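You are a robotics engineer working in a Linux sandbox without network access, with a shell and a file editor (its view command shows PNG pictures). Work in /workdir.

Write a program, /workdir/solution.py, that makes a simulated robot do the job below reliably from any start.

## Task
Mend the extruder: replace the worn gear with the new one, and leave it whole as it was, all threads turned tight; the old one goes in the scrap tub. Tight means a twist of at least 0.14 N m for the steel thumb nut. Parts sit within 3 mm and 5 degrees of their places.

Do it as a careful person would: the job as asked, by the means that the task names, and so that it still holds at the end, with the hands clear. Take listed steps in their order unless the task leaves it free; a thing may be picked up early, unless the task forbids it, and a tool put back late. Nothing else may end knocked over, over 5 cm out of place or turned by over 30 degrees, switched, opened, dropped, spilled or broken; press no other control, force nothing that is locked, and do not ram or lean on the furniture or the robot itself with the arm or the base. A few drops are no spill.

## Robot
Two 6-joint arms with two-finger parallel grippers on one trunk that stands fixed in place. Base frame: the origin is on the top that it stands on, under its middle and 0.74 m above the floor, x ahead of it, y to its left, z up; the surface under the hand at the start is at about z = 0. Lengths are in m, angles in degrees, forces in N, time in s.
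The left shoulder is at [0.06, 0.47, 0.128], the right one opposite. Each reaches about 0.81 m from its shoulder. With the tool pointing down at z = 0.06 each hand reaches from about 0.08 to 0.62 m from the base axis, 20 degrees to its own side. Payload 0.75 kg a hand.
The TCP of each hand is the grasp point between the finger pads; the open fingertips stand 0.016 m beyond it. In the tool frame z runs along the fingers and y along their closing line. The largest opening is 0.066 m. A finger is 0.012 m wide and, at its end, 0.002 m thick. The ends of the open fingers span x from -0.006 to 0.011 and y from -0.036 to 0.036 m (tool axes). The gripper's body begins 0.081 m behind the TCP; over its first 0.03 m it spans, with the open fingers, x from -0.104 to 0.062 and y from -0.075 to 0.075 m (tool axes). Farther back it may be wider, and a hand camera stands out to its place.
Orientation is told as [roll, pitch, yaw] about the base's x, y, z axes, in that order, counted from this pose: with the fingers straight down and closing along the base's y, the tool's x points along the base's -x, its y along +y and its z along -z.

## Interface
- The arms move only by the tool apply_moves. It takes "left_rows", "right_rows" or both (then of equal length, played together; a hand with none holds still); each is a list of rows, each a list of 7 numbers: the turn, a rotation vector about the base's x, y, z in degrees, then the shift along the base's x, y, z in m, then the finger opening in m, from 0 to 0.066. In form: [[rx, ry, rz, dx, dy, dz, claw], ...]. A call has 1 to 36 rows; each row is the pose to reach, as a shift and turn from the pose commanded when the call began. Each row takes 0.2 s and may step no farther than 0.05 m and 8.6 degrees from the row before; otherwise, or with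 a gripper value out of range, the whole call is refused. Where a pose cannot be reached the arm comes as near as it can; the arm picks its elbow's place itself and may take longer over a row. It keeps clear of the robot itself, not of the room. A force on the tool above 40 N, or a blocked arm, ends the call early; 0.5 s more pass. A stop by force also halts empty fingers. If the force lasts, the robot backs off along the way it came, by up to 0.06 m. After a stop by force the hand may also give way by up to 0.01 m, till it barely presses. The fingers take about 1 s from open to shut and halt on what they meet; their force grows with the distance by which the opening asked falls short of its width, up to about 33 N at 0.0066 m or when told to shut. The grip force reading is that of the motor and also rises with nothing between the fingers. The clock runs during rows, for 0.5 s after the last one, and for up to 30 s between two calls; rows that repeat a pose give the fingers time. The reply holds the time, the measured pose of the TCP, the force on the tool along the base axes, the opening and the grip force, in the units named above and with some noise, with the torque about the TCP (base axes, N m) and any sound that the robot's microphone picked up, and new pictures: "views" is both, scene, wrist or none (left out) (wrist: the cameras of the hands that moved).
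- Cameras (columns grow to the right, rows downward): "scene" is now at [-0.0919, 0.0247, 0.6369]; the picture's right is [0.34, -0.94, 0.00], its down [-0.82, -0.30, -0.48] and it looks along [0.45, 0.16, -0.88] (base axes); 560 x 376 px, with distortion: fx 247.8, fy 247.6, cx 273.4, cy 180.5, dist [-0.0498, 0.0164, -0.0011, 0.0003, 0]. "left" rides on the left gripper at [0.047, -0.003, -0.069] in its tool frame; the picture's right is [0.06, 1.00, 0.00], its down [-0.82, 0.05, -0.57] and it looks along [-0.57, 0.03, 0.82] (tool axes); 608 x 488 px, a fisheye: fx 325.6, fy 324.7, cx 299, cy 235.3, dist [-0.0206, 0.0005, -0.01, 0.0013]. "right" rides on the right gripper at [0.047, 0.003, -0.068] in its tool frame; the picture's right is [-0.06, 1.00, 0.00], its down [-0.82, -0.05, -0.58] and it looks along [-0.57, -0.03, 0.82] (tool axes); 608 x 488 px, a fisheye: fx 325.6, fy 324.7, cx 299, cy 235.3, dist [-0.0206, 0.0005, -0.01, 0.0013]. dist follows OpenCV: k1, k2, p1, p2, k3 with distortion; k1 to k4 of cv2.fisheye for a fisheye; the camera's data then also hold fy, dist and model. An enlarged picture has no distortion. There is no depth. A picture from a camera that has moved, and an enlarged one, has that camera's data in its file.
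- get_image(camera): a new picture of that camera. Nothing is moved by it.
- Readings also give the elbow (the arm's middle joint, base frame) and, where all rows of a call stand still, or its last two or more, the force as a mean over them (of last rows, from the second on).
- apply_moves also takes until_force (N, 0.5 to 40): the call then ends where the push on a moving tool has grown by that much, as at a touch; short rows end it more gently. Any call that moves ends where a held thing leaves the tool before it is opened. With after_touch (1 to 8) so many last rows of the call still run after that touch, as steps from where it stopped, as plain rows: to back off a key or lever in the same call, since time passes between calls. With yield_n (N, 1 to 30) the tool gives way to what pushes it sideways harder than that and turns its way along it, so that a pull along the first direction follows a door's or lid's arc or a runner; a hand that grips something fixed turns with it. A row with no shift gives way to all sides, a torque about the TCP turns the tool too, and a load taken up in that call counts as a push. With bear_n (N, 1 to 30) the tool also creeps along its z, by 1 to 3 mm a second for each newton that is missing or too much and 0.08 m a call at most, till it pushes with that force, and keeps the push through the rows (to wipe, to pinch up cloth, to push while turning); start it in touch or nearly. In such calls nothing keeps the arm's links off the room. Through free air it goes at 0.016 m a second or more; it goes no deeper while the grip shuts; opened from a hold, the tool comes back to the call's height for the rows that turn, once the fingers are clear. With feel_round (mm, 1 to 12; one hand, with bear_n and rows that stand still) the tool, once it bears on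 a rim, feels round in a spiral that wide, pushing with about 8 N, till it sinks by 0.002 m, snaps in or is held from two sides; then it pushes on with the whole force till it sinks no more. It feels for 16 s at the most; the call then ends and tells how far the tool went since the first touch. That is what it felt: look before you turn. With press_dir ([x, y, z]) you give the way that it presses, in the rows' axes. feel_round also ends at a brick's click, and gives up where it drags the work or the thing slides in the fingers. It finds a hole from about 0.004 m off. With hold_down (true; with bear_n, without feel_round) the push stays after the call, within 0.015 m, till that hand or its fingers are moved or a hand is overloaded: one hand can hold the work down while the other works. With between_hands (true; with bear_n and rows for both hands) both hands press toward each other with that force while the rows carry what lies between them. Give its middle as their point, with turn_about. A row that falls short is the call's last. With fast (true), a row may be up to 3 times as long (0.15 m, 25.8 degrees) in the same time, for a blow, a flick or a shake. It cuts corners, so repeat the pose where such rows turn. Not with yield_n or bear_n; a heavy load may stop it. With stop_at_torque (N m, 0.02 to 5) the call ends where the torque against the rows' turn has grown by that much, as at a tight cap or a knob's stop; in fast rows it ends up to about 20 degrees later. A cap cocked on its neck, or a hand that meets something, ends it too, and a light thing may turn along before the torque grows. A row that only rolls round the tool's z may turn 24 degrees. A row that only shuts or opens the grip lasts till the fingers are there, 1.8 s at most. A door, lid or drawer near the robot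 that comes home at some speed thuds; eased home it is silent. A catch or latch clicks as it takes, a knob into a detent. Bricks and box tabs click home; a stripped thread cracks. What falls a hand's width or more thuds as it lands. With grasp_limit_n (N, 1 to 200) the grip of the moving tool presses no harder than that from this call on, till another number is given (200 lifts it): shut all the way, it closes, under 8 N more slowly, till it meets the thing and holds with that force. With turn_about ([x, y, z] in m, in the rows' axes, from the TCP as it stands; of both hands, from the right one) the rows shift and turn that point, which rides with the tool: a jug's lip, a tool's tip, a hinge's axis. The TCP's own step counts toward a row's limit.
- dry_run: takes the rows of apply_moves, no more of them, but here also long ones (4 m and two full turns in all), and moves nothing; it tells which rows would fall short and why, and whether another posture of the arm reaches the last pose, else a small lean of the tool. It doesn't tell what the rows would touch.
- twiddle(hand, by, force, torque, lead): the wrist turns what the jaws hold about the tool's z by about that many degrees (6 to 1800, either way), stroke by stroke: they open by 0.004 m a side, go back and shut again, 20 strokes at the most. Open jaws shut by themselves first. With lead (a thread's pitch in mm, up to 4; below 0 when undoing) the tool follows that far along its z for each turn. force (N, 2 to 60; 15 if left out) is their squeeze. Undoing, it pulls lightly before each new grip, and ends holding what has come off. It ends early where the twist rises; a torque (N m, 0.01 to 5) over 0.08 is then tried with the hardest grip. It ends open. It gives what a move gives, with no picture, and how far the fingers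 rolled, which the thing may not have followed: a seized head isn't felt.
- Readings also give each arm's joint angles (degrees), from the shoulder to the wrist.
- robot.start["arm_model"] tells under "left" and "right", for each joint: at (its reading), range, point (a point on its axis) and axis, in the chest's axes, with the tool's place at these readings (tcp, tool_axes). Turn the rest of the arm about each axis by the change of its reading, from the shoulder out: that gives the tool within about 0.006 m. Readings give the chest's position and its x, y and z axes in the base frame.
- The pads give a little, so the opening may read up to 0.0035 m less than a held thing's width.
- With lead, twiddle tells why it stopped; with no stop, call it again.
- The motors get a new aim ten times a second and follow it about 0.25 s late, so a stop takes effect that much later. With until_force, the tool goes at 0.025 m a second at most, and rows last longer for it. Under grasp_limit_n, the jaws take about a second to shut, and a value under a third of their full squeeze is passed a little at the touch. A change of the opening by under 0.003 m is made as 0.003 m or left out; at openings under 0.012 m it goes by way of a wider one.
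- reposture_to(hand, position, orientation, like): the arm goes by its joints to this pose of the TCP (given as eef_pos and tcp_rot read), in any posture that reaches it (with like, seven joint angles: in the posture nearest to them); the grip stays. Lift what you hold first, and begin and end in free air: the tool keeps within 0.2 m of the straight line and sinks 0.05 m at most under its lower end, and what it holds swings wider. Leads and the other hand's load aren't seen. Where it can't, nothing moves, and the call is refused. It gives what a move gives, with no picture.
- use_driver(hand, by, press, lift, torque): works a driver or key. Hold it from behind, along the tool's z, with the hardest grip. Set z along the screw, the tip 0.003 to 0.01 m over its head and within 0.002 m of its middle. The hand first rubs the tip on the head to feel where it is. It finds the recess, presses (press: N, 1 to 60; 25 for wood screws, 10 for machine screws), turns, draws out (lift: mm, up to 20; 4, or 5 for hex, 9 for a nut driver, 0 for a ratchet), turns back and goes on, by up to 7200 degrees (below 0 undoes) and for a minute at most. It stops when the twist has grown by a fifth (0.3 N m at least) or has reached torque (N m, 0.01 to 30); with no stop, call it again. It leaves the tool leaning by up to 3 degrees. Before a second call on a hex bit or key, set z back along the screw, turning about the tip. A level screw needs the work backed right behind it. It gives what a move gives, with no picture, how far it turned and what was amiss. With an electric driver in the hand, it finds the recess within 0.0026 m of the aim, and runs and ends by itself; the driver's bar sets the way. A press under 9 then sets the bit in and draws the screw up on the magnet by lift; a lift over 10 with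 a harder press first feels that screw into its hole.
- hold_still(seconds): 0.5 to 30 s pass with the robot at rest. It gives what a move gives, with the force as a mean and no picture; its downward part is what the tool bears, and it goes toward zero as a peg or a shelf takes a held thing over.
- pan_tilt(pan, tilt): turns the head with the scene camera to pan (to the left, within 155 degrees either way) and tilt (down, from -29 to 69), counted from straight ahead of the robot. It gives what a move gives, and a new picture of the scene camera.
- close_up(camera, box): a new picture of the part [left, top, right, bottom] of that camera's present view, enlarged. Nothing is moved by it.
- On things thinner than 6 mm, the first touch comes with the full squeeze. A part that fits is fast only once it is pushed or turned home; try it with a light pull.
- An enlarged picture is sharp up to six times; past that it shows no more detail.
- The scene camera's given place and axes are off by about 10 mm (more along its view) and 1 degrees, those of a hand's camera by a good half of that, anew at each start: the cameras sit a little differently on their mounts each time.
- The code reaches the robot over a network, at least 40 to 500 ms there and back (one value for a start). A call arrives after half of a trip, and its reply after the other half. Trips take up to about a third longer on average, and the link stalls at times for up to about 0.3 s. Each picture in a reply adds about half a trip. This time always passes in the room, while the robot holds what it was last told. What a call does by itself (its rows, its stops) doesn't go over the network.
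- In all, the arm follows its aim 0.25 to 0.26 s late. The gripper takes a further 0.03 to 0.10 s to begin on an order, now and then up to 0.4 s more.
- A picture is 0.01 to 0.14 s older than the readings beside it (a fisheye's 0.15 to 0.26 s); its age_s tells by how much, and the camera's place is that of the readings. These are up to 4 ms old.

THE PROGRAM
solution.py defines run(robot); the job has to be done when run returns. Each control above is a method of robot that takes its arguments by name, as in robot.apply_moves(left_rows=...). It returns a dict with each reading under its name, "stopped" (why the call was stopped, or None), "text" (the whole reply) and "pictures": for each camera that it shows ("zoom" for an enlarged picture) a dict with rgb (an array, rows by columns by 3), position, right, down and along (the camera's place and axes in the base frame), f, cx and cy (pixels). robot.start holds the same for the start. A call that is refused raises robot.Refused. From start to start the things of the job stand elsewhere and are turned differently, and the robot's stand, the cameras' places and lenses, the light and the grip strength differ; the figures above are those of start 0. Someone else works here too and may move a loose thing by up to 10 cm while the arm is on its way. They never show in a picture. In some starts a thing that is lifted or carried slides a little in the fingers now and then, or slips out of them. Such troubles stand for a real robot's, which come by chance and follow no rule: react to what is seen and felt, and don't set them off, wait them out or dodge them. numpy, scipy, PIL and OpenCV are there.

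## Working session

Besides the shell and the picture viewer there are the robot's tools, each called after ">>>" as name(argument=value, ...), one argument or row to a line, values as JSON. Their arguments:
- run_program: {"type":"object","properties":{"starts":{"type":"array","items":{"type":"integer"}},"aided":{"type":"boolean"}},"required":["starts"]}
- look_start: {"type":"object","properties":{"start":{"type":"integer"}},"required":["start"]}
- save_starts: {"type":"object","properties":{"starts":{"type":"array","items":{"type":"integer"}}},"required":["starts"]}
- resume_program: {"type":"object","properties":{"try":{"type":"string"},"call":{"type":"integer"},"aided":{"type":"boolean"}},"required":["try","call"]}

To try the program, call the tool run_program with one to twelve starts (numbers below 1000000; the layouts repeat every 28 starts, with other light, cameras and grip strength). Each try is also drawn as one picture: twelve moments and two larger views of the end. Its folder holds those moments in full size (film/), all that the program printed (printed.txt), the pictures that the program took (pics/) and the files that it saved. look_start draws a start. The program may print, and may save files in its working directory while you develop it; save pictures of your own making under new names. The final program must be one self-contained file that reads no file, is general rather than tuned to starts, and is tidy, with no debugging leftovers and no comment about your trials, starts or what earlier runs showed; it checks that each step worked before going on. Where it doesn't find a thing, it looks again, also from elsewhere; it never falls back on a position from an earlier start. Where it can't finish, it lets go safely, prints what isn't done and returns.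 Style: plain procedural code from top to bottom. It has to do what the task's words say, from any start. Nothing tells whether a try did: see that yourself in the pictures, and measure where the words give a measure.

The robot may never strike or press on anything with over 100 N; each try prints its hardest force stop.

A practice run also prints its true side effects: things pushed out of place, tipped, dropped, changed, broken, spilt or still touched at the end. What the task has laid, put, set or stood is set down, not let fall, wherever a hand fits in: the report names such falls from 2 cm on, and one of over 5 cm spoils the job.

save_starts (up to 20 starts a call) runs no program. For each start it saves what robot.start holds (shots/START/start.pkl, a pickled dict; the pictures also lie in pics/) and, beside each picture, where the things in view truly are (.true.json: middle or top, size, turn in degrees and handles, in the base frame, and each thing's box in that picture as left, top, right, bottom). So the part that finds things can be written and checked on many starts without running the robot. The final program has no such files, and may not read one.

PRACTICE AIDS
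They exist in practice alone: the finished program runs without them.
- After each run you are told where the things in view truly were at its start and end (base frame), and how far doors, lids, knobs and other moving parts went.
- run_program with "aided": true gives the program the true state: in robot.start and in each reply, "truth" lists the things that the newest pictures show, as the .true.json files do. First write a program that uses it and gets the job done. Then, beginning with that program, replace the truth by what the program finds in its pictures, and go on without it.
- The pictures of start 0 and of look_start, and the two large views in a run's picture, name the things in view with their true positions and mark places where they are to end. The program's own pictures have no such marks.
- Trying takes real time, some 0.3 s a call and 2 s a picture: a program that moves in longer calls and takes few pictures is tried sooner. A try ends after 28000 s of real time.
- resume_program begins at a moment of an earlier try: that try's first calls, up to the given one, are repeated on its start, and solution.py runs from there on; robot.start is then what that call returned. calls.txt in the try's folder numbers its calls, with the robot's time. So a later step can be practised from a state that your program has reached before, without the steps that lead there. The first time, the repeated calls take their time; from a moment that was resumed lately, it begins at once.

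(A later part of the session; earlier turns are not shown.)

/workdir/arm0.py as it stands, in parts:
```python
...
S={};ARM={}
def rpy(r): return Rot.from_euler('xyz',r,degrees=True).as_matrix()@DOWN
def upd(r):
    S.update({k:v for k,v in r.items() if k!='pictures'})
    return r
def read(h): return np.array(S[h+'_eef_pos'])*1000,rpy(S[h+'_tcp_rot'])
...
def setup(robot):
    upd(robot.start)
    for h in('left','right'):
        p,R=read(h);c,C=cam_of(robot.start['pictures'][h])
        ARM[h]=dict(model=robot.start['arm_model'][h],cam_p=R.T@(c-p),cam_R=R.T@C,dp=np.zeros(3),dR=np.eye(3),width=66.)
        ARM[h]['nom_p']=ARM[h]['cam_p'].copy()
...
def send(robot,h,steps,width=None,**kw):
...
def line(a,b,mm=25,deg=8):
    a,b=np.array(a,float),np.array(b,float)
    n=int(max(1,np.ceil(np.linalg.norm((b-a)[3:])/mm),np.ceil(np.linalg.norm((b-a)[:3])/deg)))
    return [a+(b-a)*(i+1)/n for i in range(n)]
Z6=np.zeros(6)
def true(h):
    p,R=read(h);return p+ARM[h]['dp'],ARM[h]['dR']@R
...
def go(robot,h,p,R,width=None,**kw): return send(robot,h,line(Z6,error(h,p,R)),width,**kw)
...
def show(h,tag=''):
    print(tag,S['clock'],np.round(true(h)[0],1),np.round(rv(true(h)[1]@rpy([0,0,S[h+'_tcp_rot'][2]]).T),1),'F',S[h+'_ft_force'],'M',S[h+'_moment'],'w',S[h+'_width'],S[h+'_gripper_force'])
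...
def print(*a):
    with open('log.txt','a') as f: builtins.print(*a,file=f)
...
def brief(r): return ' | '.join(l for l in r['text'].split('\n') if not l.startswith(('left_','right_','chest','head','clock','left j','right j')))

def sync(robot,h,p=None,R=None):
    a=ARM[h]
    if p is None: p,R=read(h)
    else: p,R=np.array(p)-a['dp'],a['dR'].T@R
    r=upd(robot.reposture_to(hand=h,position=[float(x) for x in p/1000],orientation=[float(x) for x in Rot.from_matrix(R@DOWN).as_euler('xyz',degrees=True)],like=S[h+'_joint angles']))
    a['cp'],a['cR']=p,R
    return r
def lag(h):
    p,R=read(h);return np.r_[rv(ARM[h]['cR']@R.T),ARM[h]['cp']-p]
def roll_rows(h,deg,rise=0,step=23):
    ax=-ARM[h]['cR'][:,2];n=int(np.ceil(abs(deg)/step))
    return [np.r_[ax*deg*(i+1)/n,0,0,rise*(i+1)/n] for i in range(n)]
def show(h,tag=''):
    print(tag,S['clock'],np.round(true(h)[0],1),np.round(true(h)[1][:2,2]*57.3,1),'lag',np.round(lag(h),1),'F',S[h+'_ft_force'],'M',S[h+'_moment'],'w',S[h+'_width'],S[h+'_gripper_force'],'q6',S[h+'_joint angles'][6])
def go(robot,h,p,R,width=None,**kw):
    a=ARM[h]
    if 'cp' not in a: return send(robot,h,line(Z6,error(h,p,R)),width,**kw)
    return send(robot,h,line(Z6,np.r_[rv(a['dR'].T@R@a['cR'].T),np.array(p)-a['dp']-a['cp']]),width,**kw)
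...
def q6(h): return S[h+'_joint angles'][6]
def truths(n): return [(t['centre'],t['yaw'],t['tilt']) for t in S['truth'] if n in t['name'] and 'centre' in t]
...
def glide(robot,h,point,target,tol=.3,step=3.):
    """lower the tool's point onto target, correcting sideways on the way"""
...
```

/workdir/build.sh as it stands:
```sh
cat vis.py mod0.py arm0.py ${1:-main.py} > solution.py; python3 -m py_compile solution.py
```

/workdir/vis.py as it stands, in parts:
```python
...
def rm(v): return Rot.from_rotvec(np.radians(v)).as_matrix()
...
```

```bash
cd /workdir && R=runs/015_start7; cut -c1-140 $R/log.txt | grep -v "^glide\|^pick" | head -75
```

```text
[-92.33301774  18.15806773   1.31780494] [-0.74833742 -0.45900688 -1.59686435]
part [251.    1.    0.1] [-130.06 -167.52    0.91] [-0.35  0.12 -0.12]
part [258.     1.     0.11] [-130.27 -167.45   -0.03] [-0.27  0.03 -0.11]
low 659.8 [-129.8 -168.    18.4] [0.3 0.1] lag [ 0.2  0.3 -0.2 -1.4  0.7  0.5] F [-0.3, 0.4, 4.2] M [-0.2, -0.12, 0.06] w 0.0396 0.0 q6 17.4
grip 661.3 [-131.  -168.4   18.2] [0. 0.] lag [ 0.3 -0.  -0.3 -0.2  1.1  0.7] F [-0.4, -2.7, 6.0] M [0.03, -0.12, 0.06] w 0.023 33.1 q6 16.9
expect [-0.97 -0.75 18.23]
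held [381.     0.93   0.1 ] [-1.13 -0.06 18.4 ] [-0.06 -0.26  0.02]
[-92.33301774  18.15806773   0.43241635]
held [376.     0.92   0.12] [-1.1  -0.05 18.34] [-0.03  0.01 -0.02]
foot [  0.7   -1.39 128.37] tilt [0.22 0.51]
held [385.     0.94   0.21] [-1.11 -0.06 18.33] [ 0.07  0.02 -0.  ]
foot [ -0.5   -0.01 118.58] tilt [0.15 0.94]
yaw 0.014643016881974552
held [383.     0.94   0.23] [-1.11 -0.06 18.33] [ 0.04 -0.03 -0.01]
foot [ -0.96  -0.57 106.38] tilt [0.01 0.81]
ins 693.1 [ -0.9  -0.9 124.5] [ 0.  -0.7] lag [ 0.7 -0.1  0.1 -1.1  1.9  3.5] F [-0.7, 0.0, 4.1] M [-0.25, 0.06, 0.0] w 0.023 32.8 q6 -6.3
[ -0.86  -0.04 106.18] [([0.094, -0.02, 0.11], -90.0, 1)]
ins 694.2 [ -1.   -1.1 123.4] [ 0.  -0.6] lag [ 0.6 -0.1  0.1 -1.   2.1  2.6] F [1.8, 1.6, 4.2] M [-0.25, 0.06, 0.01] w 0.023 33.3 q6 -6.3
[ -0.96  -0.21 105.08] [([0.094, -0.02, 0.109], -90.0, 1)]
ins 695.3 [ -0.9  -0.9 121.7] [ 0.  -0.5] lag [ 0.5 -0.1  0.1 -1.1  1.9  2.3] F [0.6, 1.6, 3.5] M [-0.27, 0.05, -0.03] w 0.023 33.5 q6 -6.3
[ -0.86   0.03 103.38] [([0.094, -0.02, 0.108], -90.0, 0)]
ins 696.4 [ -0.9  -0.2 119.6] [ 0.  -0.5] lag [ 0.5 -0.1  0.1 -1.1  1.2  2.4] F [0.1, 1.9, 3.8] M [-0.25, 0.03, -0.02] w 0.023 33.0 q6 -6.3
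[ -0.86   0.73 101.28] [([0.094, -0.019, 0.105], -90.0, 0)]
ins 697.6 [ -0.9  -0.3 115.1] [ 0.  -0.5] lag [ 0.5 -0.1  0.1 -1.1  1.3  2.9] F [0.8, 1.2, 5.0] M [-0.25, 0.05, -0.01] w 0.023 32.5 q6 -6.3
[-0.86  0.63 96.78] [([0.094, -0.019, 0.101], -90.0, 1)]
ins 698.9 [ -1.1  -0.2 111.9] [ 0.  -0.6] lag [ 0.6 -0.1  0.1 -0.9  1.2  2.1] F [1.2, 1.0, 4.5] M [-0.23, 0.03, 0.01] w 0.023 32.8 q6 -6.3
[-1.06  0.69 93.58] [([0.094, -0.019, 0.098], -90.0, 1)]
ins 700.2 [ -0.8  -0.3 107. ] [ 0.1 -0.6] lag [ 0.6 -0.   0.1 -1.2  1.3  3. ] F [0.3, 0.8, 3.6] M [-0.24, 0.03, 0.05] w 0.023 33.1 q6 -6.3
[-0.73  0.59 88.68] [([0.095, -0.019, 0.093], -90.0, 1)]
ins 701.5 [ -0.8  -0.5 104.4] [ 0.1 -0.5] lag [ 0.5 -0.   0.1 -1.2  1.5  1.6] F [0.1, 2.1, 6.0] M [-0.11, 0.03, 0.02] w 0.023 33.0 q6 -6.3
[-0.73  0.43 86.08] [([0.095, -0.019, 0.09], -90.0, 0)]
ins 702.8 [ -0.7  -0.5 104. ] [ 0.1 -0.4] lag [ 0.4 -0.   0.1 -1.3  1.5 -2. ] F [0.0, 4.0, 15.0] M [-0.56, 0.05, 0.01] w 0.023 32.9 q6 -6.3
[-0.63  0.46 85.68] [([0.095, -0.019, 0.09], -90.0, 0)]
ins 704.1 [ -0.7  -0.5 104. ] [ 0.1 -0.1] lag [ 0.1 -0.   0.1 -1.3  1.5 -6. ] F [0.3, 0.2, 19.9] M [-0.54, 0.06, 0.01] w 0.023 32.6 q6 -6.3
[-0.63  0.55 85.69] [([0.095, -0.019, 0.09], -90.0, 0)]
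held [365.     0.9    0.17] [-1.1  -0.08 18.3 ] [ 0.15  0.06 -0.02]
foot [-0.62  0.54 85.71] tilt [-0.23  0.17]
[([0.095, -0.02, 0.09], -90.0, 0)]
part [107.     0.94   0.33] [ -58.66 -131.61    1.38] [-0.09  0.03 -0.02]
part [112.     0.97   0.35] [ -58.48 -130.97   -0.39] [-0.11  0.1  -0.02]
low 723.3 [ -58.1 -131.6   19.9] [0.1 0.1] lag [ 0.2  0.2 -0.1 -1.1  1.   0.7] F [-0.4, 1.9, 4.9] M [-0.22, -0.08, 0.06] w 0.0281 0.1 q6 2.7
grip 724.8 [ -58.  -132.2   19.1] [ 0.1 -0.1] lag [ 0.4  0.2 -0.1 -1.2  1.6  1.5] F [1.0, -3.8, 3.2] M [0.29, 0.0, -0.01] w 0.0166 32.4 q6 2
expect [-1.24  0.55 19.08]
held [169.     0.98   0.44] [-0.28 -0.04 18.52] [ 0.12  1.02 -0.47]
held [87.    0.99  0.3 ] [-0.24 -0.08 18.46] [ 0.15 -0.18 -0.12]
sight [288.     0.89   0.45] foot [  0.28 -54.91 130.36] tilt [-0.18  1.38]
held [87.    0.99  0.29] [-0.27 -0.08 18.49] [ 0.06 -0.01  0.01]
sight [291.     0.88   0.44] foot [ -0.4  -53.85 119.55] tilt [-0.18  1.81]
held [88.    1.    0.29] [-0.4  -0.11 18.66] [ 0.11 -0.2   0.11]
sight [301.     0.9    0.45] foot [ -0.14 -53.67 108.94] tilt [-0.32  1.16]
ins 751.4 [ -0.3 -54.2 126. ] [ 0.1 -0.6] lag [ 0.5  0.1 -0.3  1.1  0.6  1.8] F [0.3, 0.6, 4.5] M [-0.25, 0.03, -0.03] w 0.0166 33.2 q6 -6.5
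[ -0.14 -53.97 107.34] [([0.036, -0.189, 0.006], 166.0, 0), ([0.094, -0.073, 0.113], 171.0, 0)]
ins 752.5 [ -0.2 -54.  124.7] [ 0.1 -0.6] lag [ 0.5  0.1 -0.3  1.   0.4  1.1] F [-0.3, 1.6, 7.0] M [-0.29, 0.0, -0.02] w 0.0166 33.1 q6 -6.6
[ -0.04 -53.77 106.04] [([0.036, -0.189, 0.006], 166.0, 0), ([0.095, -0.073, 0.111], 171.0, 0)]
ins 753.5 [  0.2 -54.3 121.5] [ 0.1 -0.6] lag [ 0.5  0.1 -0.3  0.6  0.7  2.3] F [0.3, 0.9, 4.1] M [-0.26, 0.01, 0.01] w 0.0166 32.8 q6 -6.6
[  0.36 -54.07 102.84] [([0.036, -0.189, 0.006], 166.0, 0), ([0.095, -0.073, 0.108], 171.0, 0)]
ins 754.6 [  0.4 -54.2 120.3] [ 0.1 -0.7] lag [ 0.6  0.1 -0.2  0.4  0.6  1.5] F [0.2, -0.6, 5.4] M [-0.26, -0.02, 0.0] w 0.0166 33.2 q6 -6.6
[  0.57 -54.01 101.64] [([0.036, -0.189, 0.006], 166.0, 0), ([0.095, -0.074, 0.107], 171.0, 1)]
ins 755.9 [  0.2 -54.9 118.6] [ 0.1 -0.7] lag [ 0.6  0.1 -0.3  0.6  1.3 -0.8] F [0.5, 2.5, 13.6] M [-0.32, 0.02, -0.03] w 0.0166 33.2 q6 -6.
[  0.36 -54.71  99.94] [([0.036, -0.189, 0.006], 166.0, 0), ([0.095, -0.074, 0.106], 171.0, 0)]
ins 757.2 [  0.3 -55.  118.6] [ 0.2 -0.2] lag [ 0.1  0.2 -0.2  0.5  1.4 -4.8] F [-0.5, -1.2, 19.0] M [-0.41, 0.04, 0.0] w 0.0166 33.4 q6 -6.
[  0.5  -54.64  99.94] [([0.036, -0.189, 0.006], 166.0, 0), ([0.095, -0.074, 0.106], 171.0, 0)]
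held [84.    0.95  0.27] [-0.4  -0.12 18.71] [ 0.09 -0.01 -0.02]
sight [269.     0.87   0.4 ] foot [  0.44 -54.65 100.17] tilt [-0.46  0.68]
 759.7 [  0.3 -55.1 118.9] [ 0.1 -0.1] lag [ 0.1  0.2 -0.3  0.5  1.5 -4.8] F [-0.3, -0.6, -0.2] M [0.12, 0.13, -0.04] w 0.0267 0.1 q6 -6.6
[([0.036, -0.189, 0.006], 166.0, 0), ([0.095, -0.074, 0.106], 172.0, 0)]
```

```bash
cd /workdir && grep "^glide" runs/015_start7/log.txt | head -34 | cut -c7-80 | paste - - ; tail -1 runs/015_start7/calls.txt; cat > main.py <<'E'
def run(robot):
    upd(robot.start);ARM.update(pickle.load(open('/workdir/runs/015_start7/arm.pkl','rb')));h='right'
    z=112;send(robot,h,line(Z6,[0,0,0,0,0,8],4))
    def nut(): return [t for t in truths('nut') if t[0][2]>.05]
    for i in range(9):
        send(robot,h,roll_rows(h,q6(h)+160),26)
        e=np.array([0,-54,z+7.5])-true(h)[0]
        send(robot,h,[np.r_[0,0,0,e*.6]]*2);send(robot,h,[Z6],0);show(h,'shut')
        r=send(robot,h,roll_rows(h,-320,-.71),0,stop_at_torque=.2);z-=.71
        show(h,f'turn{i}');print(z,nut(),brief(r)[:200])
        if r['stopped']: break
        send(robot,h,[Z6],26)
    pickle.dump(ARM,open('arm.pkl','wb'))
    for k in range(16):
        r=send(robot,h,[np.r_[0,0,-3,0,0,0]]*3);print(k,q6(h),S['right_tcp_rot'][2],S['right_moment'],nut(),brief(r)[:100])
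        if k>5 and abs(S['right_moment'][2])>1: break
E
sh build.sh
```

```text
[3.7  0.74] -13.35 [ 1.3 -0.3  0.3 -0.6  3.3  9.6]	[1.59 0.78] -12.45 [ 1.3 -0.3  0.3 -1.2  4.2  7.5]
[-0.12  0.39] -10.36 [ 1.2 -0.2  0.2 -1.6  3.8  6.6]	[-2.19  0.04] -10.26 [ 0.6 -0.2  0.2 -1.7  1.9  3.7]
[-1.58 -0.52] -6.76 [ 0.8 -0.2  0.1 -1.3  0.6  4.2]	[ 0.38 -0.48] -1.26 [ 1.  -0.2  0.1 -0.8  1.2  6.7]
[ 0.15 -0.5 ] -0.76 [ 0.9 -0.2  0.1 -0.1  1.3  6.3]	[ 0.04 -0.41] -0.76 [ 0.9 -0.2  0.1  0.5  1.3  5.6]
[ 0.05 -0.51] 0.44 [ 0.9 -0.2  0.   1.   1.3  6.2]	[ 0.04 -0.5 ] -10.08 [ 0.9 -0.2  0.   1.   1.3  6.2]
[-0.83 -0.36] -9.08 [ 0.7 -0.2  0.   1.3  0.5  4.2]	[0.56 0.24] -5.68 [ 0.8 -0.2  0.   1.4  1.2  4.6]
[-0.47  0.6 ] -4.38 [ 0.5 -0.1  0.   0.8  0.7  2.9]	[-0.58  0.79] -1.68 [ 0.5 -0.1  0.   0.   0.3  2.7]
[0.49 0.77] 0.72 [ 0.7 -0.1  0.  -0.7  0.9  3.9]	[0.6  0.58] 1.02 [ 0.7 -0.1  0.  -1.2  1.4  4.2]
[0.62 0.38] 1.22 [ 0.7 -0.1  0.1 -1.7  2.   4.4]	[ 0.64 -0.92] 2.12 [ 0.8 -0.1  0.1 -1.   2.4  5.3]
[4.51 0.51] -12.46 [ 1.6  0.  -0.2 -0.1  4.  10.5]	[1.96 0.2 ] -13.56 [ 1.4  0.  -0.2 -0.2  5.2  6.4]
[0.09 0.56] -11.26 [ 1.3  0.  -0.2 -0.6  4.9  5.7]	[-1.86  0.3 ] -9.46 [ 1.1  0.  -0.2 -1.   3.1  4.5]
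[-3.06 -0.06] -7.46 [ 0.7  0.1 -0.3 -1.1  0.6  3.5]	[-0.74 -0.31] -2.86 [ 1.   0.  -0.3 -0.9  0.3  5.1]
[ 0.15 -0.14] -0.86 [ 1.   0.  -0.3 -0.7  0.6  5.2]	[-0.04 -0.26] -0.66 [ 1.   0.  -0.3 -0.6  0.5  4.7]
[-0.12 -0.41] -11.05 [ 1.   0.  -0.3 -0.6  0.5  4.7]	[-0.16 -0.68] -8.75 [ 0.8  0.1 -0.3  0.   0.4  4. ]
[ 0.63 -0.62] -5.75 [ 0.8  0.1 -0.3  0.6  1.   4. ]	[-0.49 -0.31] -4.45 [ 0.5  0.1 -0.3  1.   0.5  2.3]
[-0.3  -0.19] -1.55 [ 0.5  0.1 -0.3  1.1  0.3  2.3]	[-0.02  0.03] -0.55 [ 0.5  0.1 -0.3  1.1  0.3  2.2]
444 759.7 s apply_moves
```

>>> resume_program(
  try="015_start7",
  call=444,
  aided=true,
)

```text
start 7: the program ran to its end; ended at 862 s after 51 calls; force stops 0; side effects: ex nut is still touched; picture: runs/016_start7/film.png
truly, at the start (base frame, m): new gear middle [0.027, -0.296, 0.014], turned 119.0 degrees; gear bridge middle [0.095, -0.02, 0.09], turned -90.0 degrees; steel thumb nut middle [0.095, 0.034, 0.101], turned -90.0 degrees; steel thumb nut middle [0.095, -0.074, 0.101], turned -90.0 degrees; worn gear middle [0.095, -0.028, 0.062], turned -90.0 degrees; scrap tub top [0.095, 0.25, 0.004], turned -90.0 degrees
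truly, at the end (base frame, m): new gear middle [0.095, -0.027, 0.062], turned 120.0 degrees; gear bridge middle [0.095, -0.02, 0.09], turned -90.0 degrees; steel thumb nut middle [0.036, -0.189, 0.006], turned 166.0 degrees; steel thumb nut middle [0.095, -0.074, 0.101], turned 125.0 degrees; worn gear middle [0.153, -0.149, 0.014], turned -90.0 degrees; scrap tub top [0.095, 0.25, 0.004], turned -90.0 degrees; leaflet middle [0.267, -0.027, 0.142], turned -91.0 degrees; gear holder middle [0.105, -0.21, 0.009], turned -90.0 degrees; scrap tub middle [0.095, 0.25, 0.015], turned -90.0 degrees
```

```bash
cd /workdir && R=runs/016_start7; cut -c1-330 $R/log.txt | head -75
```

```text
shut 765.9 [ -0.4 -55.6 117.4] [-0.1 -1.1] lag [1.  0.  0.  1.  3.5 6.3] F [-0.3, -9.9, -0.1] M [0.26, 0.08, -0.06] w 0.0168 33.1 q6 -159.7
turn0 769.5 [  0.5 -55.6 116.7] [-0.2 -1.4] lag [ 1.4 -0.1 -0.1  0.1  3.5  6.3] F [0.6, -4.3, 1.4] M [0.16, 0.13, 0.02] w 0.0168 33.5 q6 160.0
111.29 [([0.095, -0.074, 0.105], -149.0, 0)] 
shut 777.1 [  0.2 -54.4 116.9] [-0.1 -1.1] lag [ 1.   0.   0.1 -0.1  2.5  7.4] F [-0.6, 0.2, 0.0] M [0.15, 0.09, -0.06] w 0.0168 33.1 q6 -159.8
turn1 781.2 [  0.4 -54.4 116.5] [-0.2 -1.1] lag [ 1.1 -0.1 -0.3 -0.3  2.5  7.1] F [1.4, 2.4, 0.4] M [0.05, 0.25, -0.01] w 0.0166 33.5 q6 159.6
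110.58000000000001 [([0.095, -0.074, 0.104], -110.0, 0)] 
shut 788.7 [  0.1 -54.6 116.9] [-0.1 -1.2] lag [ 1.2 -0.   0.  -0.4  3.   7.5] F [0.6, 2.1, 0.4] M [-0.25, -0.1, 0.01] w 0.0166 33.0 q6 -160.2
turn2 792.4 [  0.4 -54.5 116.6] [-0.1 -1.3] lag [ 1.3 -0.  -0.1 -0.7  2.9  7.1] F [0.8, -5.0, 0.1] M [0.19, 0.21, -0.01] w 0.0166 33.0 q6 159.7
109.87000000000002 [([0.095, -0.074, 0.103], -69.0, 0)] 
shut 800.0 [  0.4 -54.3 116.8] [-0.2 -1.1] lag [ 1.1 -0.1  0.  -1.   2.8  7.3] F [-0.2, -0.1, 0.7] M [0.09, -0.15, 0.0] w 0.0166 32.9 q6 -160.1
turn3 803.7 [  0.4 -54.2 116.5] [-0.2 -1.2] lag [ 1.2 -0.1 -0.2 -1.   2.7  6.9] F [0.4, -2.5, 0.2] M [-0.1, 0.23, 0.0] w 0.0166 32.7 q6 159.6
109.16000000000003 [([0.095, -0.074, 0.103], -28.0, 0)] 
shut 811.2 [  0.3 -53.8 116.7] [ 0.  -1.1] lag [ 1.1  0.1  0.2 -0.4  2.   6.7] F [1.3, 1.0, -0.4] M [0.03, 0.12, -0.06] w 0.0166 33.3 q6 -160.0
turn4 814.9 [  0.1 -53.8 116.2] [-0.1 -1.1] lag [ 1.   0.  -0.3 -0.2  2.   6.5] F [0.9, 2.2, 1.0] M [-0.26, 0.24, -0.02] w 0.0166 32.9 q6 159.4
108.45000000000003 [([0.095, -0.074, 0.102], 13.0, 0)] 
shut 822.6 [  0.5 -54.  116.1] [-0.1 -1.1] lag [ 1.1  0.   0.2 -0.4  2.1  6.5] F [-0.1, 1.8, 1.9] M [-0.13, 0.0, 0.01] w 0.0166 32.5 q6 -159.7
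turn5 826.6 [  0.2 -53.9 115.5] [-0.1 -1. ] lag [ 0.9 -0.  -0.3 -0.1  2.   6.4] F [0.9, 2.2, 1.5] M [-0.25, 0.26, -0.05] w 0.0166 33.2 q6 159.8
107.74000000000004 [([0.095, -0.074, 0.101], 53.0, 0)] 
shut 834.3 [  0.3 -54.4 115.2] [-0.2 -1.2] lag [ 1.2 -0.1  0.1 -0.2  2.7  6.6] F [-0.6, -4.0, -0.3] M [0.23, 0.08, 0.0] w 0.0166 32.9 q6 -159.8
STOPPED stopped in row 14 (right hand): the torque grew by the amount asked; the commanded pose is now the measured one stopped in row 14 (right hand): the torque grew by the amount asked; the commanded pose is now the measured one
turn6 838.2 [ -1.9 -50.5 115. ] [-0.1 -0.1] lag [  0.    0.2 -16.4   2.   -1.2   6.1] F [-0.5, 1.5, -0.7] M [0.2, -0.07, -0.17] w 0.0159 33.5 q6 144.0
107.03000000000004 [([0.095, -0.074, 0.101], 140.0, 0)] stopped in row 14 (right hand): the torque grew by the amount asked; the commanded pose is now the measured one
0 144.6 -59.1 [0.03, 0.18, 0.17] [([0.095, -0.074, 0.101], 141.0, 0)] 
1 147.6 -62.1 [0.12, 0.1, 0.12] [([0.095, -0.074, 0.101], 140.0, 0)] 
2 151.4 -65.9 [0.04, 0.1, 0.02] [([0.095, -0.074, 0.101], 140.0, 0)] 
3 153.2 -67.7 [-0.15, 0.18, 0.19] [([0.095, -0.074, 0.101], 140.0, 0)] 
4 155.7 -70.1 [0.4, 0.14, 0.27] [([0.095, -0.074, 0.101], 138.0, 0)] 
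5 158.8 -73.2 [0.41, 0.11, 0.33] [([0.095, -0.074, 0.101], 136.0, 0)] 
6 161.8 -76.2 [0.42, 0.13, 0.34] [([0.095, -0.074, 0.101], 133.0, 0)] 
7 164.7 -79.0 [0.36, 0.03, 0.33] [([0.095, -0.074, 0.101], 131.0, 0)] 
8 167.9 -82.2 [0.41, 0.03, 0.37] [([0.095, -0.074, 0.101], 128.0, 0)] 
9 170.6 -84.8 [0.4, 0.15, 0.38] [([0.095, -0.074, 0.101], 126.0, 0)] 
10 174.0 -88.4 [0.11, -0.12, 0.2] [([0.095, -0.074, 0.101], 125.0, 0)] 
11 174.2 -88.6 [0.18, -0.02, 0.15] [([0.095, -0.074, 0.101], 125.0, 0)] right hand out of reach, approached as far as the arm can: row 1 (row 1: joint 6 at its end (1 is at
12 174.4 -89.4 [-0.13, -0.21, 0.17] [([0.095, -0.074, 0.101], 125.0, 0)] right hand out of reach, approached as far as the arm can: row 3 (row 3: joint 6 at its end (1 is at
13 174.5 -90.2 [-0.17, -0.2, 0.15] [([0.095, -0.074, 0.101], 125.0, 0)] 
14 174.7 -91.1 [-0.12, -0.17, 0.15] [([0.095, -0.074, 0.101], 125.0, 0)] 
15 174.8 -91.9 [-0.13, -0.26, 0.12] [([0.095, -0.074, 0.101], 125.0, 0)] right hand out of reach, approached as far as the arm can: row 3 (row 3: joint 6 at its end (1 is at
```

```bash
cd /workdir && sed -n '474,482p' runs/016_start7/calls.txt | tr '\n' ';'; cat > main.py <<'E'
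def run(robot):
    upd(robot.start);ARM.update(pickle.load(open('/workdir/runs/016_start7/arm.pkl','rb')));h='right'
    def nut(): return [t[1] for t in truths('nut') if t[0][2]>.05]
    print(q6(h),nut(),S['right_width'])
    send(robot,h,roll_rows(h,-170),0)
    for k in range(26):
        r=send(robot,h,[np.r_[0,0,-6,0,0,0]]*2);print(k,q6(h),S['right_moment'],S['right_ft_force'],true(h)[0].round(1),S['right_width'],nut(),brief(r)[:100])
E
sh build.sh
```

```text
474 826.6 s apply_moves;475 827.9 s apply_moves;476 831.7 s apply_moves;477 833.0 s apply_moves;478 834.3 s apply_moves;479 838.2 s apply_moves;480 839.7 s apply_moves;481 841.1 s apply_moves;482 842.6 s apply_moves;
```

>>> resume_program(
  try="016_start7",
  call=478,
  aided=true,
)

```text
start 7: the program ran to its end; ended at 871 s after 27 calls; force stops 0; side effects: ex nut is still touched; picture: runs/017_start7/film.png
truly, at the start (base frame, m): new gear middle [0.027, -0.296, 0.014], turned 119.0 degrees; gear bridge middle [0.095, -0.02, 0.09], turned -90.0 degrees; steel thumb nut middle [0.095, 0.034, 0.101], turned -90.0 degrees; steel thumb nut middle [0.095, -0.074, 0.101], turned -90.0 degrees; worn gear middle [0.095, -0.028, 0.062], turned -90.0 degrees; scrap tub top [0.095, 0.25, 0.004], turned -90.0 degrees
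truly, at the end (base frame, m): new gear middle [0.095, -0.027, 0.062], turned 120.0 degrees; gear bridge middle [0.095, -0.02, 0.09], turned -90.0 degrees; steel thumb nut middle [0.036, -0.189, 0.006], turned 166.0 degrees; steel thumb nut middle [0.095, -0.074, 0.101], turned 139.0 degrees; worn gear middle [0.153, -0.149, 0.014], turned -90.0 degrees; scrap tub top [0.095, 0.25, 0.004], turned -90.0 degrees; leaflet middle [0.267, -0.027, 0.142], turned -91.0 degrees; gear holder middle [0.105, -0.21, 0.009], turned -90.0 degrees; scrap tub middle [0.095, 0.25, 0.015], turned -90.0 degrees
```

```bash
cd /workdir && R=runs/017_start7; cut -c1-230 $R/log.txt | head -75
```

```text
-159.8 [54.0] 0.0166
0 15.9 [0.0, 0.19, -0.01] [0.4, 1.2, 2.0] [  0.7 -53.6 115.3] 0.0166 [-122.0] 
1 22.2 [-0.09, 0.14, 0.05] [0.5, 0.6, 1.6] [  0.8 -53.7 115.3] 0.0166 [-128.0] 
2 27.8 [-0.03, 0.22, -0.01] [0.6, 1.8, 1.8] [  0.8 -53.7 115.3] 0.0166 [-133.0] 
3 33.9 [-0.03, 0.15, 0.07] [0.4, 1.0, 1.4] [  0.8 -53.7 115.3] 0.0166 [-140.0] 
4 40.1 [0.07, 0.12, -0.01] [1.2, 1.1, 0.9] [  0.8 -53.7 115.3] 0.0166 [-146.0] 
5 46.0 [0.04, 0.19, 0.03] [0.3, 1.1, 0.6] [  0.9 -53.8 115.3] 0.0166 [-152.0] 
6 52.1 [0.27, 0.17, 0.03] [0.9, -1.4, -0.3] [  0.9 -53.8 115.3] 0.0166 [-158.0] 
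7 58.0 [-0.03, 0.09, -0.01] [-0.1, 0.6, 0.7] [  0.9 -53.8 115.3] 0.0166 [-164.0] 
8 64.6 [0.25, 0.18, 0.03] [0.8, -1.7, -0.4] [  0.8 -53.9 115.2] 0.0166 [-170.0] 
9 70.4 [0.2, 0.11, 0.01] [0.8, -0.9, -0.7] [  0.8 -53.9 115.2] 0.0166 [-176.0] 
10 76.1 [0.17, 0.13, 0.03] [0.2, -1.5, -0.2] [  0.8 -53.9 115.2] 0.0166 [179.0] 
11 82.0 [0.22, 0.09, 0.02] [-0.4, -0.8, 0.4] [  0.8 -54.  115.2] 0.0166 [173.0] 
12 88.2 [0.15, 0.11, 0.06] [0.6, -1.2, -1.2] [  0.8 -54.  115.2] 0.0166 [167.0] 
13 93.9 [0.19, 0.12, 0.09] [0.1, -0.7, -0.5] [  0.8 -54.  115.2] 0.0166 [161.0] 
14 99.9 [0.28, 0.1, 0.14] [0.7, -1.7, 0.5] [  0.7 -54.1 115.2] 0.0166 [156.0] 
15 105.7 [-0.07, 0.12, 0.15] [0.5, 0.3, -0.4] [  0.6 -54.  115.2] 0.0166 [151.0] 
16 111.9 [0.04, 0.11, 0.14] [0.6, -1.4, -0.5] [  0.4 -54.  115.3] 0.0166 [149.0] 
17 117.7 [0.02, 0.13, 0.15] [-0.2, -0.7, 0.2] [  0.5 -54.1 115.3] 0.0166 [149.0] 
18 123.7 [0.02, 0.07, 0.14] [-0.2, -0.5, 0.3] [ -0.4 -53.8 115. ] 0.0166 [148.0] 
19 129.2 [0.03, 0.16, 0.21] [0.3, 0.5, 0.1] [ -0.8 -53.4 115. ] 0.0166 [147.0] 
20 135.1 [0.35, 0.03, 0.29] [-0.2, -6.0, 0.5] [ -0.8 -52.9 115.2] 0.0166 [144.0] 
21 141.2 [0.21, 0.09, 0.22] [-0.3, 2.8, 0.9] [ -0.9 -52.5 115.2] 0.0166 [141.0] 
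22 147.5 [-0.07, 0.1, 0.2] [0.3, -2.3, -0.1] [ -1.1 -51.7 115.1] 0.0166 [140.0] 
23 153.3 [0.38, 0.07, 0.22] [0.6, 1.1, 0.4] [ -1.2 -50.8 115.1] 0.0163 [140.0] 
24 159.2 [0.42, 0.1, 0.27] [0.1, -0.8, -2.6] [ -1.  -50.3 115. ] 0.0163 [139.0] 
25 165.0 [0.28, 0.12, 0.28] [0.0, 3.6, -1.2] [ -1.1 -49.2 115.3] 0.0159 [139.0] 
```

```bash
cd /workdir
cat > main.py <<'E'
def about(h,c,deg,step):
    n=int(np.ceil(abs(deg)/step));ax=-ARM[h]['cR'][:,2]
    return [np.r_[ax*deg*(i+1)/n,c-rm(ax*deg*(i+1)/n)@c] for i in range(n)]
def run(robot):
    upd(robot.start);ARM.update(pickle.load(open('/workdir/runs/015_start7/arm.pkl','rb')));h='right'
    ARM[h]['cR']=rm(-ARM[h]['cR'][:,2]*(-6.6-q6(h)))@ARM[h]['cR'];ARM[h]['cp']=read(h)[0]+[0,2,6]
    def nut(): return [t[1]%360 for t in truths('nut') if t[0][2]>.05][0]
    def place(q,z,x):
        send(robot,h,[Z6],26);send(robot,h,roll_rows(h,q6(h)-q+.01))
        for i in range(6):
            p,R=true(h);e=np.array([0,-54,z])-R[:,0]*x*[1,1,0]-p
            if abs(e).max()<.5: break
            send(robot,h,[np.r_[0,0,0,e*[.8,.8,1.2]]]*2)
        send(robot,h,[Z6],0)
    for z,x,q,step in ((115,0,0,10),(115,0,100,10),(115,0,-100,10),(115,3.5,0,10),(115,3.5,100,10),(113,0,0,10),(113,0,100,10),(113,3.5,0,10),(113,2,0,20),(113,2,0,3),(118,0,0,10),(118,3.5,0,10),(115,-2,0,10),(115,-2,100,10)):
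        for k in range(5):
            if nut()>172: break
            place(40,114,1);send(robot,h,roll_rows(h,60,step=10),0)
        a=nut();place(q-30,z,x);p,R=true(h);c=np.array([0,-54,p[2]])-p
        if k==4: print('stuck');break
        r=send(robot,h,about(h,c,-(a-172+70),step),0);p2,R2=true(h)
        print(z,x,q,step,'k',k,'at',(R.T@c).round(1)[:2],round(p[2],1),'->',(R2.T@(np.array([0,-54,p2[2]])-p2)).round(1)[:2],a,nut(),'T',round((172-nut())*.0078,2),S['right_moment'][2],S['right_width'],brief(r)[:80])
E
sh build.sh
```

```text
(no output)
```

>>> resume_program(
  try="017_start7",
  call=488,
  aided=true,
)

```text
start 7: the program ran to its end; ended at 1217 s after 252 calls; force stops 0; side effects: ex nut is still touched; picture: runs/018_start7/film.png
truly, at the start (base frame, m): new gear middle [0.027, -0.296, 0.014], turned 119.0 degrees; gear bridge middle [0.095, -0.02, 0.09], turned -90.0 degrees; steel thumb nut middle [0.095, 0.034, 0.101], turned -90.0 degrees; steel thumb nut middle [0.095, -0.074, 0.101], turned -90.0 degrees; worn gear middle [0.095, -0.028, 0.062], turned -90.0 degrees; scrap tub top [0.095, 0.25, 0.004], turned -90.0 degrees
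truly, at the end (base frame, m): new gear middle [0.095, -0.027, 0.062], turned 120.0 degrees; gear bridge middle [0.095, -0.02, 0.09], turned -90.0 degrees; steel thumb nut middle [0.036, -0.189, 0.006], turned 166.0 degrees; worn gear middle [0.153, -0.149, 0.014], turned -90.0 degrees; scrap tub top [0.095, 0.25, 0.004], turned -90.0 degrees; leaflet middle [0.267, -0.027, 0.142], turned -91.0 degrees; gear holder middle [0.105, -0.21, 0.009], turned -90.0 degrees; scrap tub middle [0.095, 0.25, 0.015], turned -90.0 degrees
```

```bash
cd /workdir && R=runs/018_start7; cut -c1-230 $R/log.txt | head -75
```

```text
115 0 0 10 k 0 at [1.  0.2] 117.1 -> [-2.3  0. ] 190.0 139.0 T 0.26 0.12 0.0166 
115 0 100 10 k 1 at [-0.1 -0. ] 113.1 -> [-2.6 -0.5] 184.0 139.0 T 0.26 0.22 0.0163 
115 0 -100 10 k 1 at [-0.9 -0.4] 112.7 -> [-6.7  0.3] 178.0 144.0 T 0.22 0.33 0.015 
115 3.5 0 10 k 1 at [3.3 0.2] 115.0 -> [6.1 0.2] 196.0 144.0 T 0.22 0.2 0.0168 
115 3.5 100 10 k 1 at [3.9 0.5] 113.0 -> [ 3.5 -0.3] 199.0 144.0 T 0.22 0.23 0.0166 
113 0 0 10 k 1 at [1.8 0.2] 115.7 -> [0.7 0.2] 182.0 144.0 T 0.22 0.19 0.0168 
113 0 100 10 k 1 at [0.8 0.1] 112.3 -> [-0.9 -0.5] 201.0 143.0 T 0.23 0.21 0.0163 
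113 3.5 0 10 k 1 at [2.9 0.2] 112.1 -> [1.9 0.4] 183.0 144.0 T 0.22 0.28 0.0168 
113 2 0 20 k 1 at [1.3 0.1] 114.0 -> [-0.6 -0. ] 194.0 142.0 T 0.23 0.1 0.0168 
113 2 0 3 k 1 at [2.1 0.1] 113.0 -> [1.5 0.4] 185.0 145.0 T 0.21 0.19 0.0168 
STOPPED stopped in row 10 (right hand): the held thing left the tool; the commanded pose is now the measured one stopped in row 10 (right hand): the held thing left the tool; the commanded pose is now the measured one
118 0 0 10 k 1 at [ 0.7 -0.1] 120.8 -> [-11.3  -2.5] 199.0 160.0 T 0.09 -0.04 0.0 stopped in row 10 (right hand): the held thing left the tool; the commanded pose
118 3.5 0 10 k 1 at [4.5 0. ] 117.9 -> [ 9.5 -0.3] 221.0 146.0 T 0.2 0.29 0.0166 
115 -2 0 10 k 1 at [-2.   0.1] 115.4 -> [-7.8 -0. ] 200.0 141.0 T 0.24 0.22 0.0129 
STOPPED stopped in row 8 (right hand): the held thing left the tool; the commanded pose is now the measured one stopped in row 8 (right hand): the held thing left the tool; the commanded pose is now the measured one
115 -2 100 10 k 1 at [-3.2 -0.4] 118.1 -> [-10.6   4.8] 178.0 172.0 T 0.0 0.02 0.0 stopped in row 8 (right hand): the held thing left the tool; the commanded pose 
```

```bash
cd /workdir
cat > main.py <<'E'
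def run(robot):
    setup(robot);h='right';rng=np.random.default_rng(0)
    send(robot,h,line(Z6,[0,0,0,-100,350,0]));send(robot,h,line(Z6,[0,0,90,0,0,0]));Y=rpy([0,0,90])
    sync(robot,h,read(h)[0],Y)
    for P in ([95,-20,150],[95,-170,150],[30,-290,60]):
        P=np.array(P,float);u=P[:2]-[60,-470];u/=np.linalg.norm(u);B=np.array([[*u,0],[-u[1],u[0],0],[0,0,1]])
        go(robot,h,[*P[:2],200],Y);go(robot,h,P,Y)
        for lift,inw,side,prof in ((20,0,5,(.75,.5,.3,.15,.05,0)),(30,4,5,(.75,.5,.3,.15,.05,0)),(30,4,5,(.66,.33,0)),(30,4,8,(.85,.7,.55,.42,.3,.2,.12,.06,0))):
            L=[];L2=[]
            for k in range(7):
                e=P+rng.normal(0,.7,3)-ARM[h]['cp'];back=B.T@[-inw,side,lift]
                st=[np.r_[0,0,0,e+back*[0,0,.6]],np.r_[0,0,0,e+back],np.r_[0,0,0,e+back]]+[np.r_[0,0,0,e+B.T@[-inw*f,side*max(0,(f-.3)/.7),lift*f]] for f in prof]
                send(robot,h,st);a=B@read(h)[0];L.append(B@lag(h)[3:])
                send(robot,h,[np.r_[0,0,0,B.T@[.15*i,0,-1.5*i]] for i in(1,2)]);L2.append(B@read(h)[0]-a)
            L=np.array(L);L2=np.array(L2);print(P,lift,inw,side,len(prof),'first',(L[0]-L[1:].mean(0)).round(2),'mean',L[1:].mean(0).round(2),'sd',L[1:].std(0).round(2),'then',L2.mean(0).round(2),L2.std(0).round(2))
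E
sh build.sh
```

```text
(no output)
```

>>> run_program(
  starts=[7,35],
  aided=true,
)

```text
start 7: the program ran to its end; ended at 354 s after 177 calls; force stops 0; side effects: none; picture: runs/019_start7/film.png
truly, at the start (base frame, m): new gear middle [0.027, -0.296, 0.014], turned 119.0 degrees; gear bridge middle [0.095, -0.02, 0.09], turned -90.0 degrees; steel thumb nut middle [0.095, 0.034, 0.101], turned -90.0 degrees; steel thumb nut middle [0.095, -0.074, 0.101], turned -90.0 degrees; worn gear middle [0.095, -0.028, 0.062], turned -90.0 degrees; scrap tub top [0.095, 0.25, 0.004], turned -90.0 degrees
truly, at the end (base frame, m): new gear middle [0.027, -0.296, 0.014], turned 119.0 degrees; gear bearing middle [0.095, -0.028, 0.08], turned -90.0 degrees; gear bridge middle [0.095, -0.02, 0.09], turned -90.0 degrees; steel thumb nut middle [0.095, 0.034, 0.101], turned -90.0 degrees; steel thumb nut middle [0.095, -0.074, 0.101], turned -90.0 degrees; worn gear middle [0.095, -0.028, 0.062], turned -90.0 degrees; scrap tub top [0.095, 0.25, 0.004], turned -90.0 degrees; gear holder middle [0.105, -0.21, 0.009], turned -90.0 degrees; leaflet middle [0.255, -0.026, 0.142], turned -94.0 degrees

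start 35: the program ran to its end; ended at 312 s after 177 calls; force stops 0; side effects: none; picture: runs/019_start35/film.png
truly, at the start (base frame, m): new gear middle [0.027, -0.296, 0.014], turned 119.0 degrees; gear bridge middle [0.095, -0.02, 0.09], turned -90.0 degrees; steel thumb nut middle [0.095, 0.034, 0.101], turned -90.0 degrees; steel thumb nut middle [0.095, -0.074, 0.101], turned -90.0 degrees; worn gear middle [0.095, -0.028, 0.062], turned -90.0 degrees; scrap tub top [0.095, 0.25, 0.004], turned -90.0 degrees
truly, at the end (base frame, m): new gear middle [0.027, -0.296, 0.014], turned 119.0 degrees; gear bearing middle [0.095, -0.028, 0.08], turned -90.0 degrees; gear bridge middle [0.095, -0.02, 0.09], turned -90.0 degrees; steel thumb nut middle [0.095, 0.034, 0.101], turned -90.0 degrees; steel thumb nut middle [0.095, -0.074, 0.101], turned -90.0 degrees; worn gear middle [0.095, -0.028, 0.062], turned -90.0 degrees; scrap tub top [0.095, 0.25, 0.004], turned -90.0 degrees; gear holder middle [0.105, -0.21, 0.009], turned -90.0 degrees; leaflet middle [0.255, -0.026, 0.142], turned -94.0 degrees
```

```bash
cd /workdir && cat runs/019*/log.txt runs/020*/log.txt | cut -c1-200
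```

```text
[ 95. -20. 150.] 20 0 5 6 first [ 0.05 -0.41 -2.6 ] mean [ 0.53 -0.44  6.75] sd [0.49 0.76 1.81] then [ 0.44 -0.27 -1.87] [0.33 0.32 0.62]
[ 95. -20. 150.] 30 4 5 6 first [-0.62 -0.62 -0.  ] mean [ 0.96 -0.82  3.75] sd [0.26 0.36 1.06] then [ 0.65 -0.42 -2.26] [0.25 0.45 0.55]
[ 95. -20. 150.] 30 4 5 3 first [-1.39  0.3   0.15] mean [ 0.91 -1.28  4.14] sd [0.28 0.6  1.53] then [ 0.59 -0.21 -2.37] [0.48 0.17 1.04]
[ 95. -20. 150.] 30 4 8 9 first [-0.22  0.67 -0.37] mean [ 0.92 -1.47  3.29] sd [0.46 0.44 0.79] then [ 0.49 -0.08 -2.34] [0.25 0.13 0.67]
[  95. -170.  150.] 20 0 5 6 first [-0.3  -0.44 -0.84] mean [ 1.02 -1.09  1.24] sd [0.47 0.63 0.63] then [ 0.21 -0.29 -2.66] [0.42 0.44 0.67]
[  95. -170.  150.] 30 4 5 6 first [-0.58 -0.13 -0.53] mean [ 0.95 -1.24  0.86] sd [0.34 0.34 0.5 ] then [ 0.36 -0.09 -2.87] [0.36 0.43 0.58]
[  95. -170.  150.] 30 4 5 3 first [ 0.43 -0.07 -1.16] mean [ 0.11 -2.19  1.06] sd [0.69 0.99 0.62] then [-0.05 -0.16 -3.24] [0.54 0.16 0.72]
[  95. -170.  150.] 30 4 8 9 first [ 0.43  0.09 -0.25] mean [ 0.52 -1.81  1.11] sd [0.21 0.55 0.46] then [ 0.42 -0.07 -2.89] [0.41 0.09 0.71]
[  30. -290.   60.] 20 0 5 6 first [-0.2  -0.11 -0.24] mean [ 0.03 -1.74  0.48] sd [0.57 0.51 0.44] then [ 0.27 -0.12 -3.16] [0.31 0.4  0.34]
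[  30. -290.   60.] 30 4 5 6 first [-0.47  0.25  0.02] mean [ 0.11 -1.47  0.47] sd [0.69 0.81 0.75] then [ 0.12 -0.08 -2.79] [0.53 0.42 0.58]
[  30. -290.   60.] 30 4 5 3 first [-0.37 -0.44 -0.34] mean [ 0.36 -0.37  0.59] sd [0.39 0.8  0.51] then [ 0.48 -0.08 -3.27] [0.38 0.34 0.44]
[  30. -290.   60.] 30 4 8 9 first [ 0.89 -0.51  0.44] mean [ 0.23 -0.36 -0.03] sd [0.61 0.34 0.34] then [ 0.48 -0.14 -2.86] [0.45 0.23 0.35]
[ 95. -20. 150.] 20 0 5 6 first [ 0.52 -0.63 -0.02] mean [ 0.59 -0.58  4.57] sd [0.14 0.23 0.96] then [ 0.41 -0.11 -1.86] [0.36 0.18 0.39]
[ 95. -20. 150.] 30 4 5 6 first [0.21 0.2  0.87] mean [ 0.81 -1.18  3.28] sd [0.28 0.34 0.64] then [ 0.29  0.01 -2.51] [0.22 0.15 0.41]
[ 95. -20. 150.] 30 4 5 3 first [-0.22  0.25 -0.74] mean [ 0.64 -1.27  3.42] sd [0.32 0.27 0.82] then [ 0.43 -0.02 -2.47] [0.35 0.14 0.79]
[ 95. -20. 150.] 30 4 8 9 first [-0.03  0.12 -0.27] mean [ 0.77 -1.52  3.09] sd [0.27 0.12 0.4 ] then [ 0.2  -0.04 -2.84] [0.31 0.15 0.44]
[  95. -170.  150.] 20 0 5 6 first [-0.11  0.13 -0.07] mean [ 0.3  -1.33  0.68] sd [0.14 0.15 0.23] then [-0.17 -0.14 -3.21] [0.3  0.13 0.35]
[  95. -170.  150.] 30 4 5 6 first [0.12 0.87 0.07] mean [ 0.77 -1.58  0.96] sd [0.37 0.25 0.2 ] then [ 0.21 -0.03 -2.89] [0.43 0.25 0.43]
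[  95. -170.  150.] 30 4 5 3 first [-0.16  0.12  0.68] mean [ 0.75 -1.86  0.53] sd [0.23 0.25 0.35] then [ 0.03 -0.23 -3.21] [0.22 0.13 0.44]
[  95. -170.  150.] 30 4 8 9 first [-0.66  0.04  0.23] mean [ 1.03 -2.04  1.03] sd [0.2  0.22 0.27] then [ 0.29 -0.12 -2.97] [0.19 0.17 0.44]
[  30. -290.   60.] 20 0 5 6 first [-0.24  0.13  0.26] mean [-0.1  -1.85  0.28] sd [0.19 0.24 0.37] then [ 0.08 -0.12 -2.96] [0.26 0.19 0.26]
[  30. -290.   60.] 30 4 5 6 first [-0.21 -0.29  0.05] mean [ 0.19 -1.3   0.24] sd [0.14 0.38 0.11] then [ 0.44 -0.06 -2.89] [0.47 0.32 0.24]
[  30. -290.   60.] 30 4 5 3 first [-0.08  0.02  0.03] mean [ 0.52 -1.1  -0.08] sd [0.28 0.28 0.43] then [ 0.71 -0.08 -3.21] [0.18 0.22 0.31]
[  30. -290.   60.] 30 4 8 9 first [ 0.09 -0.24  0.44] mean [ 0.42 -0.63  0.47] sd [0.25 0.19 0.3 ] then [ 0.39 -0.01 -2.81] [0.36 0.14 0.63]cat: 'runs/020*/log.txt': No such file or directory
```

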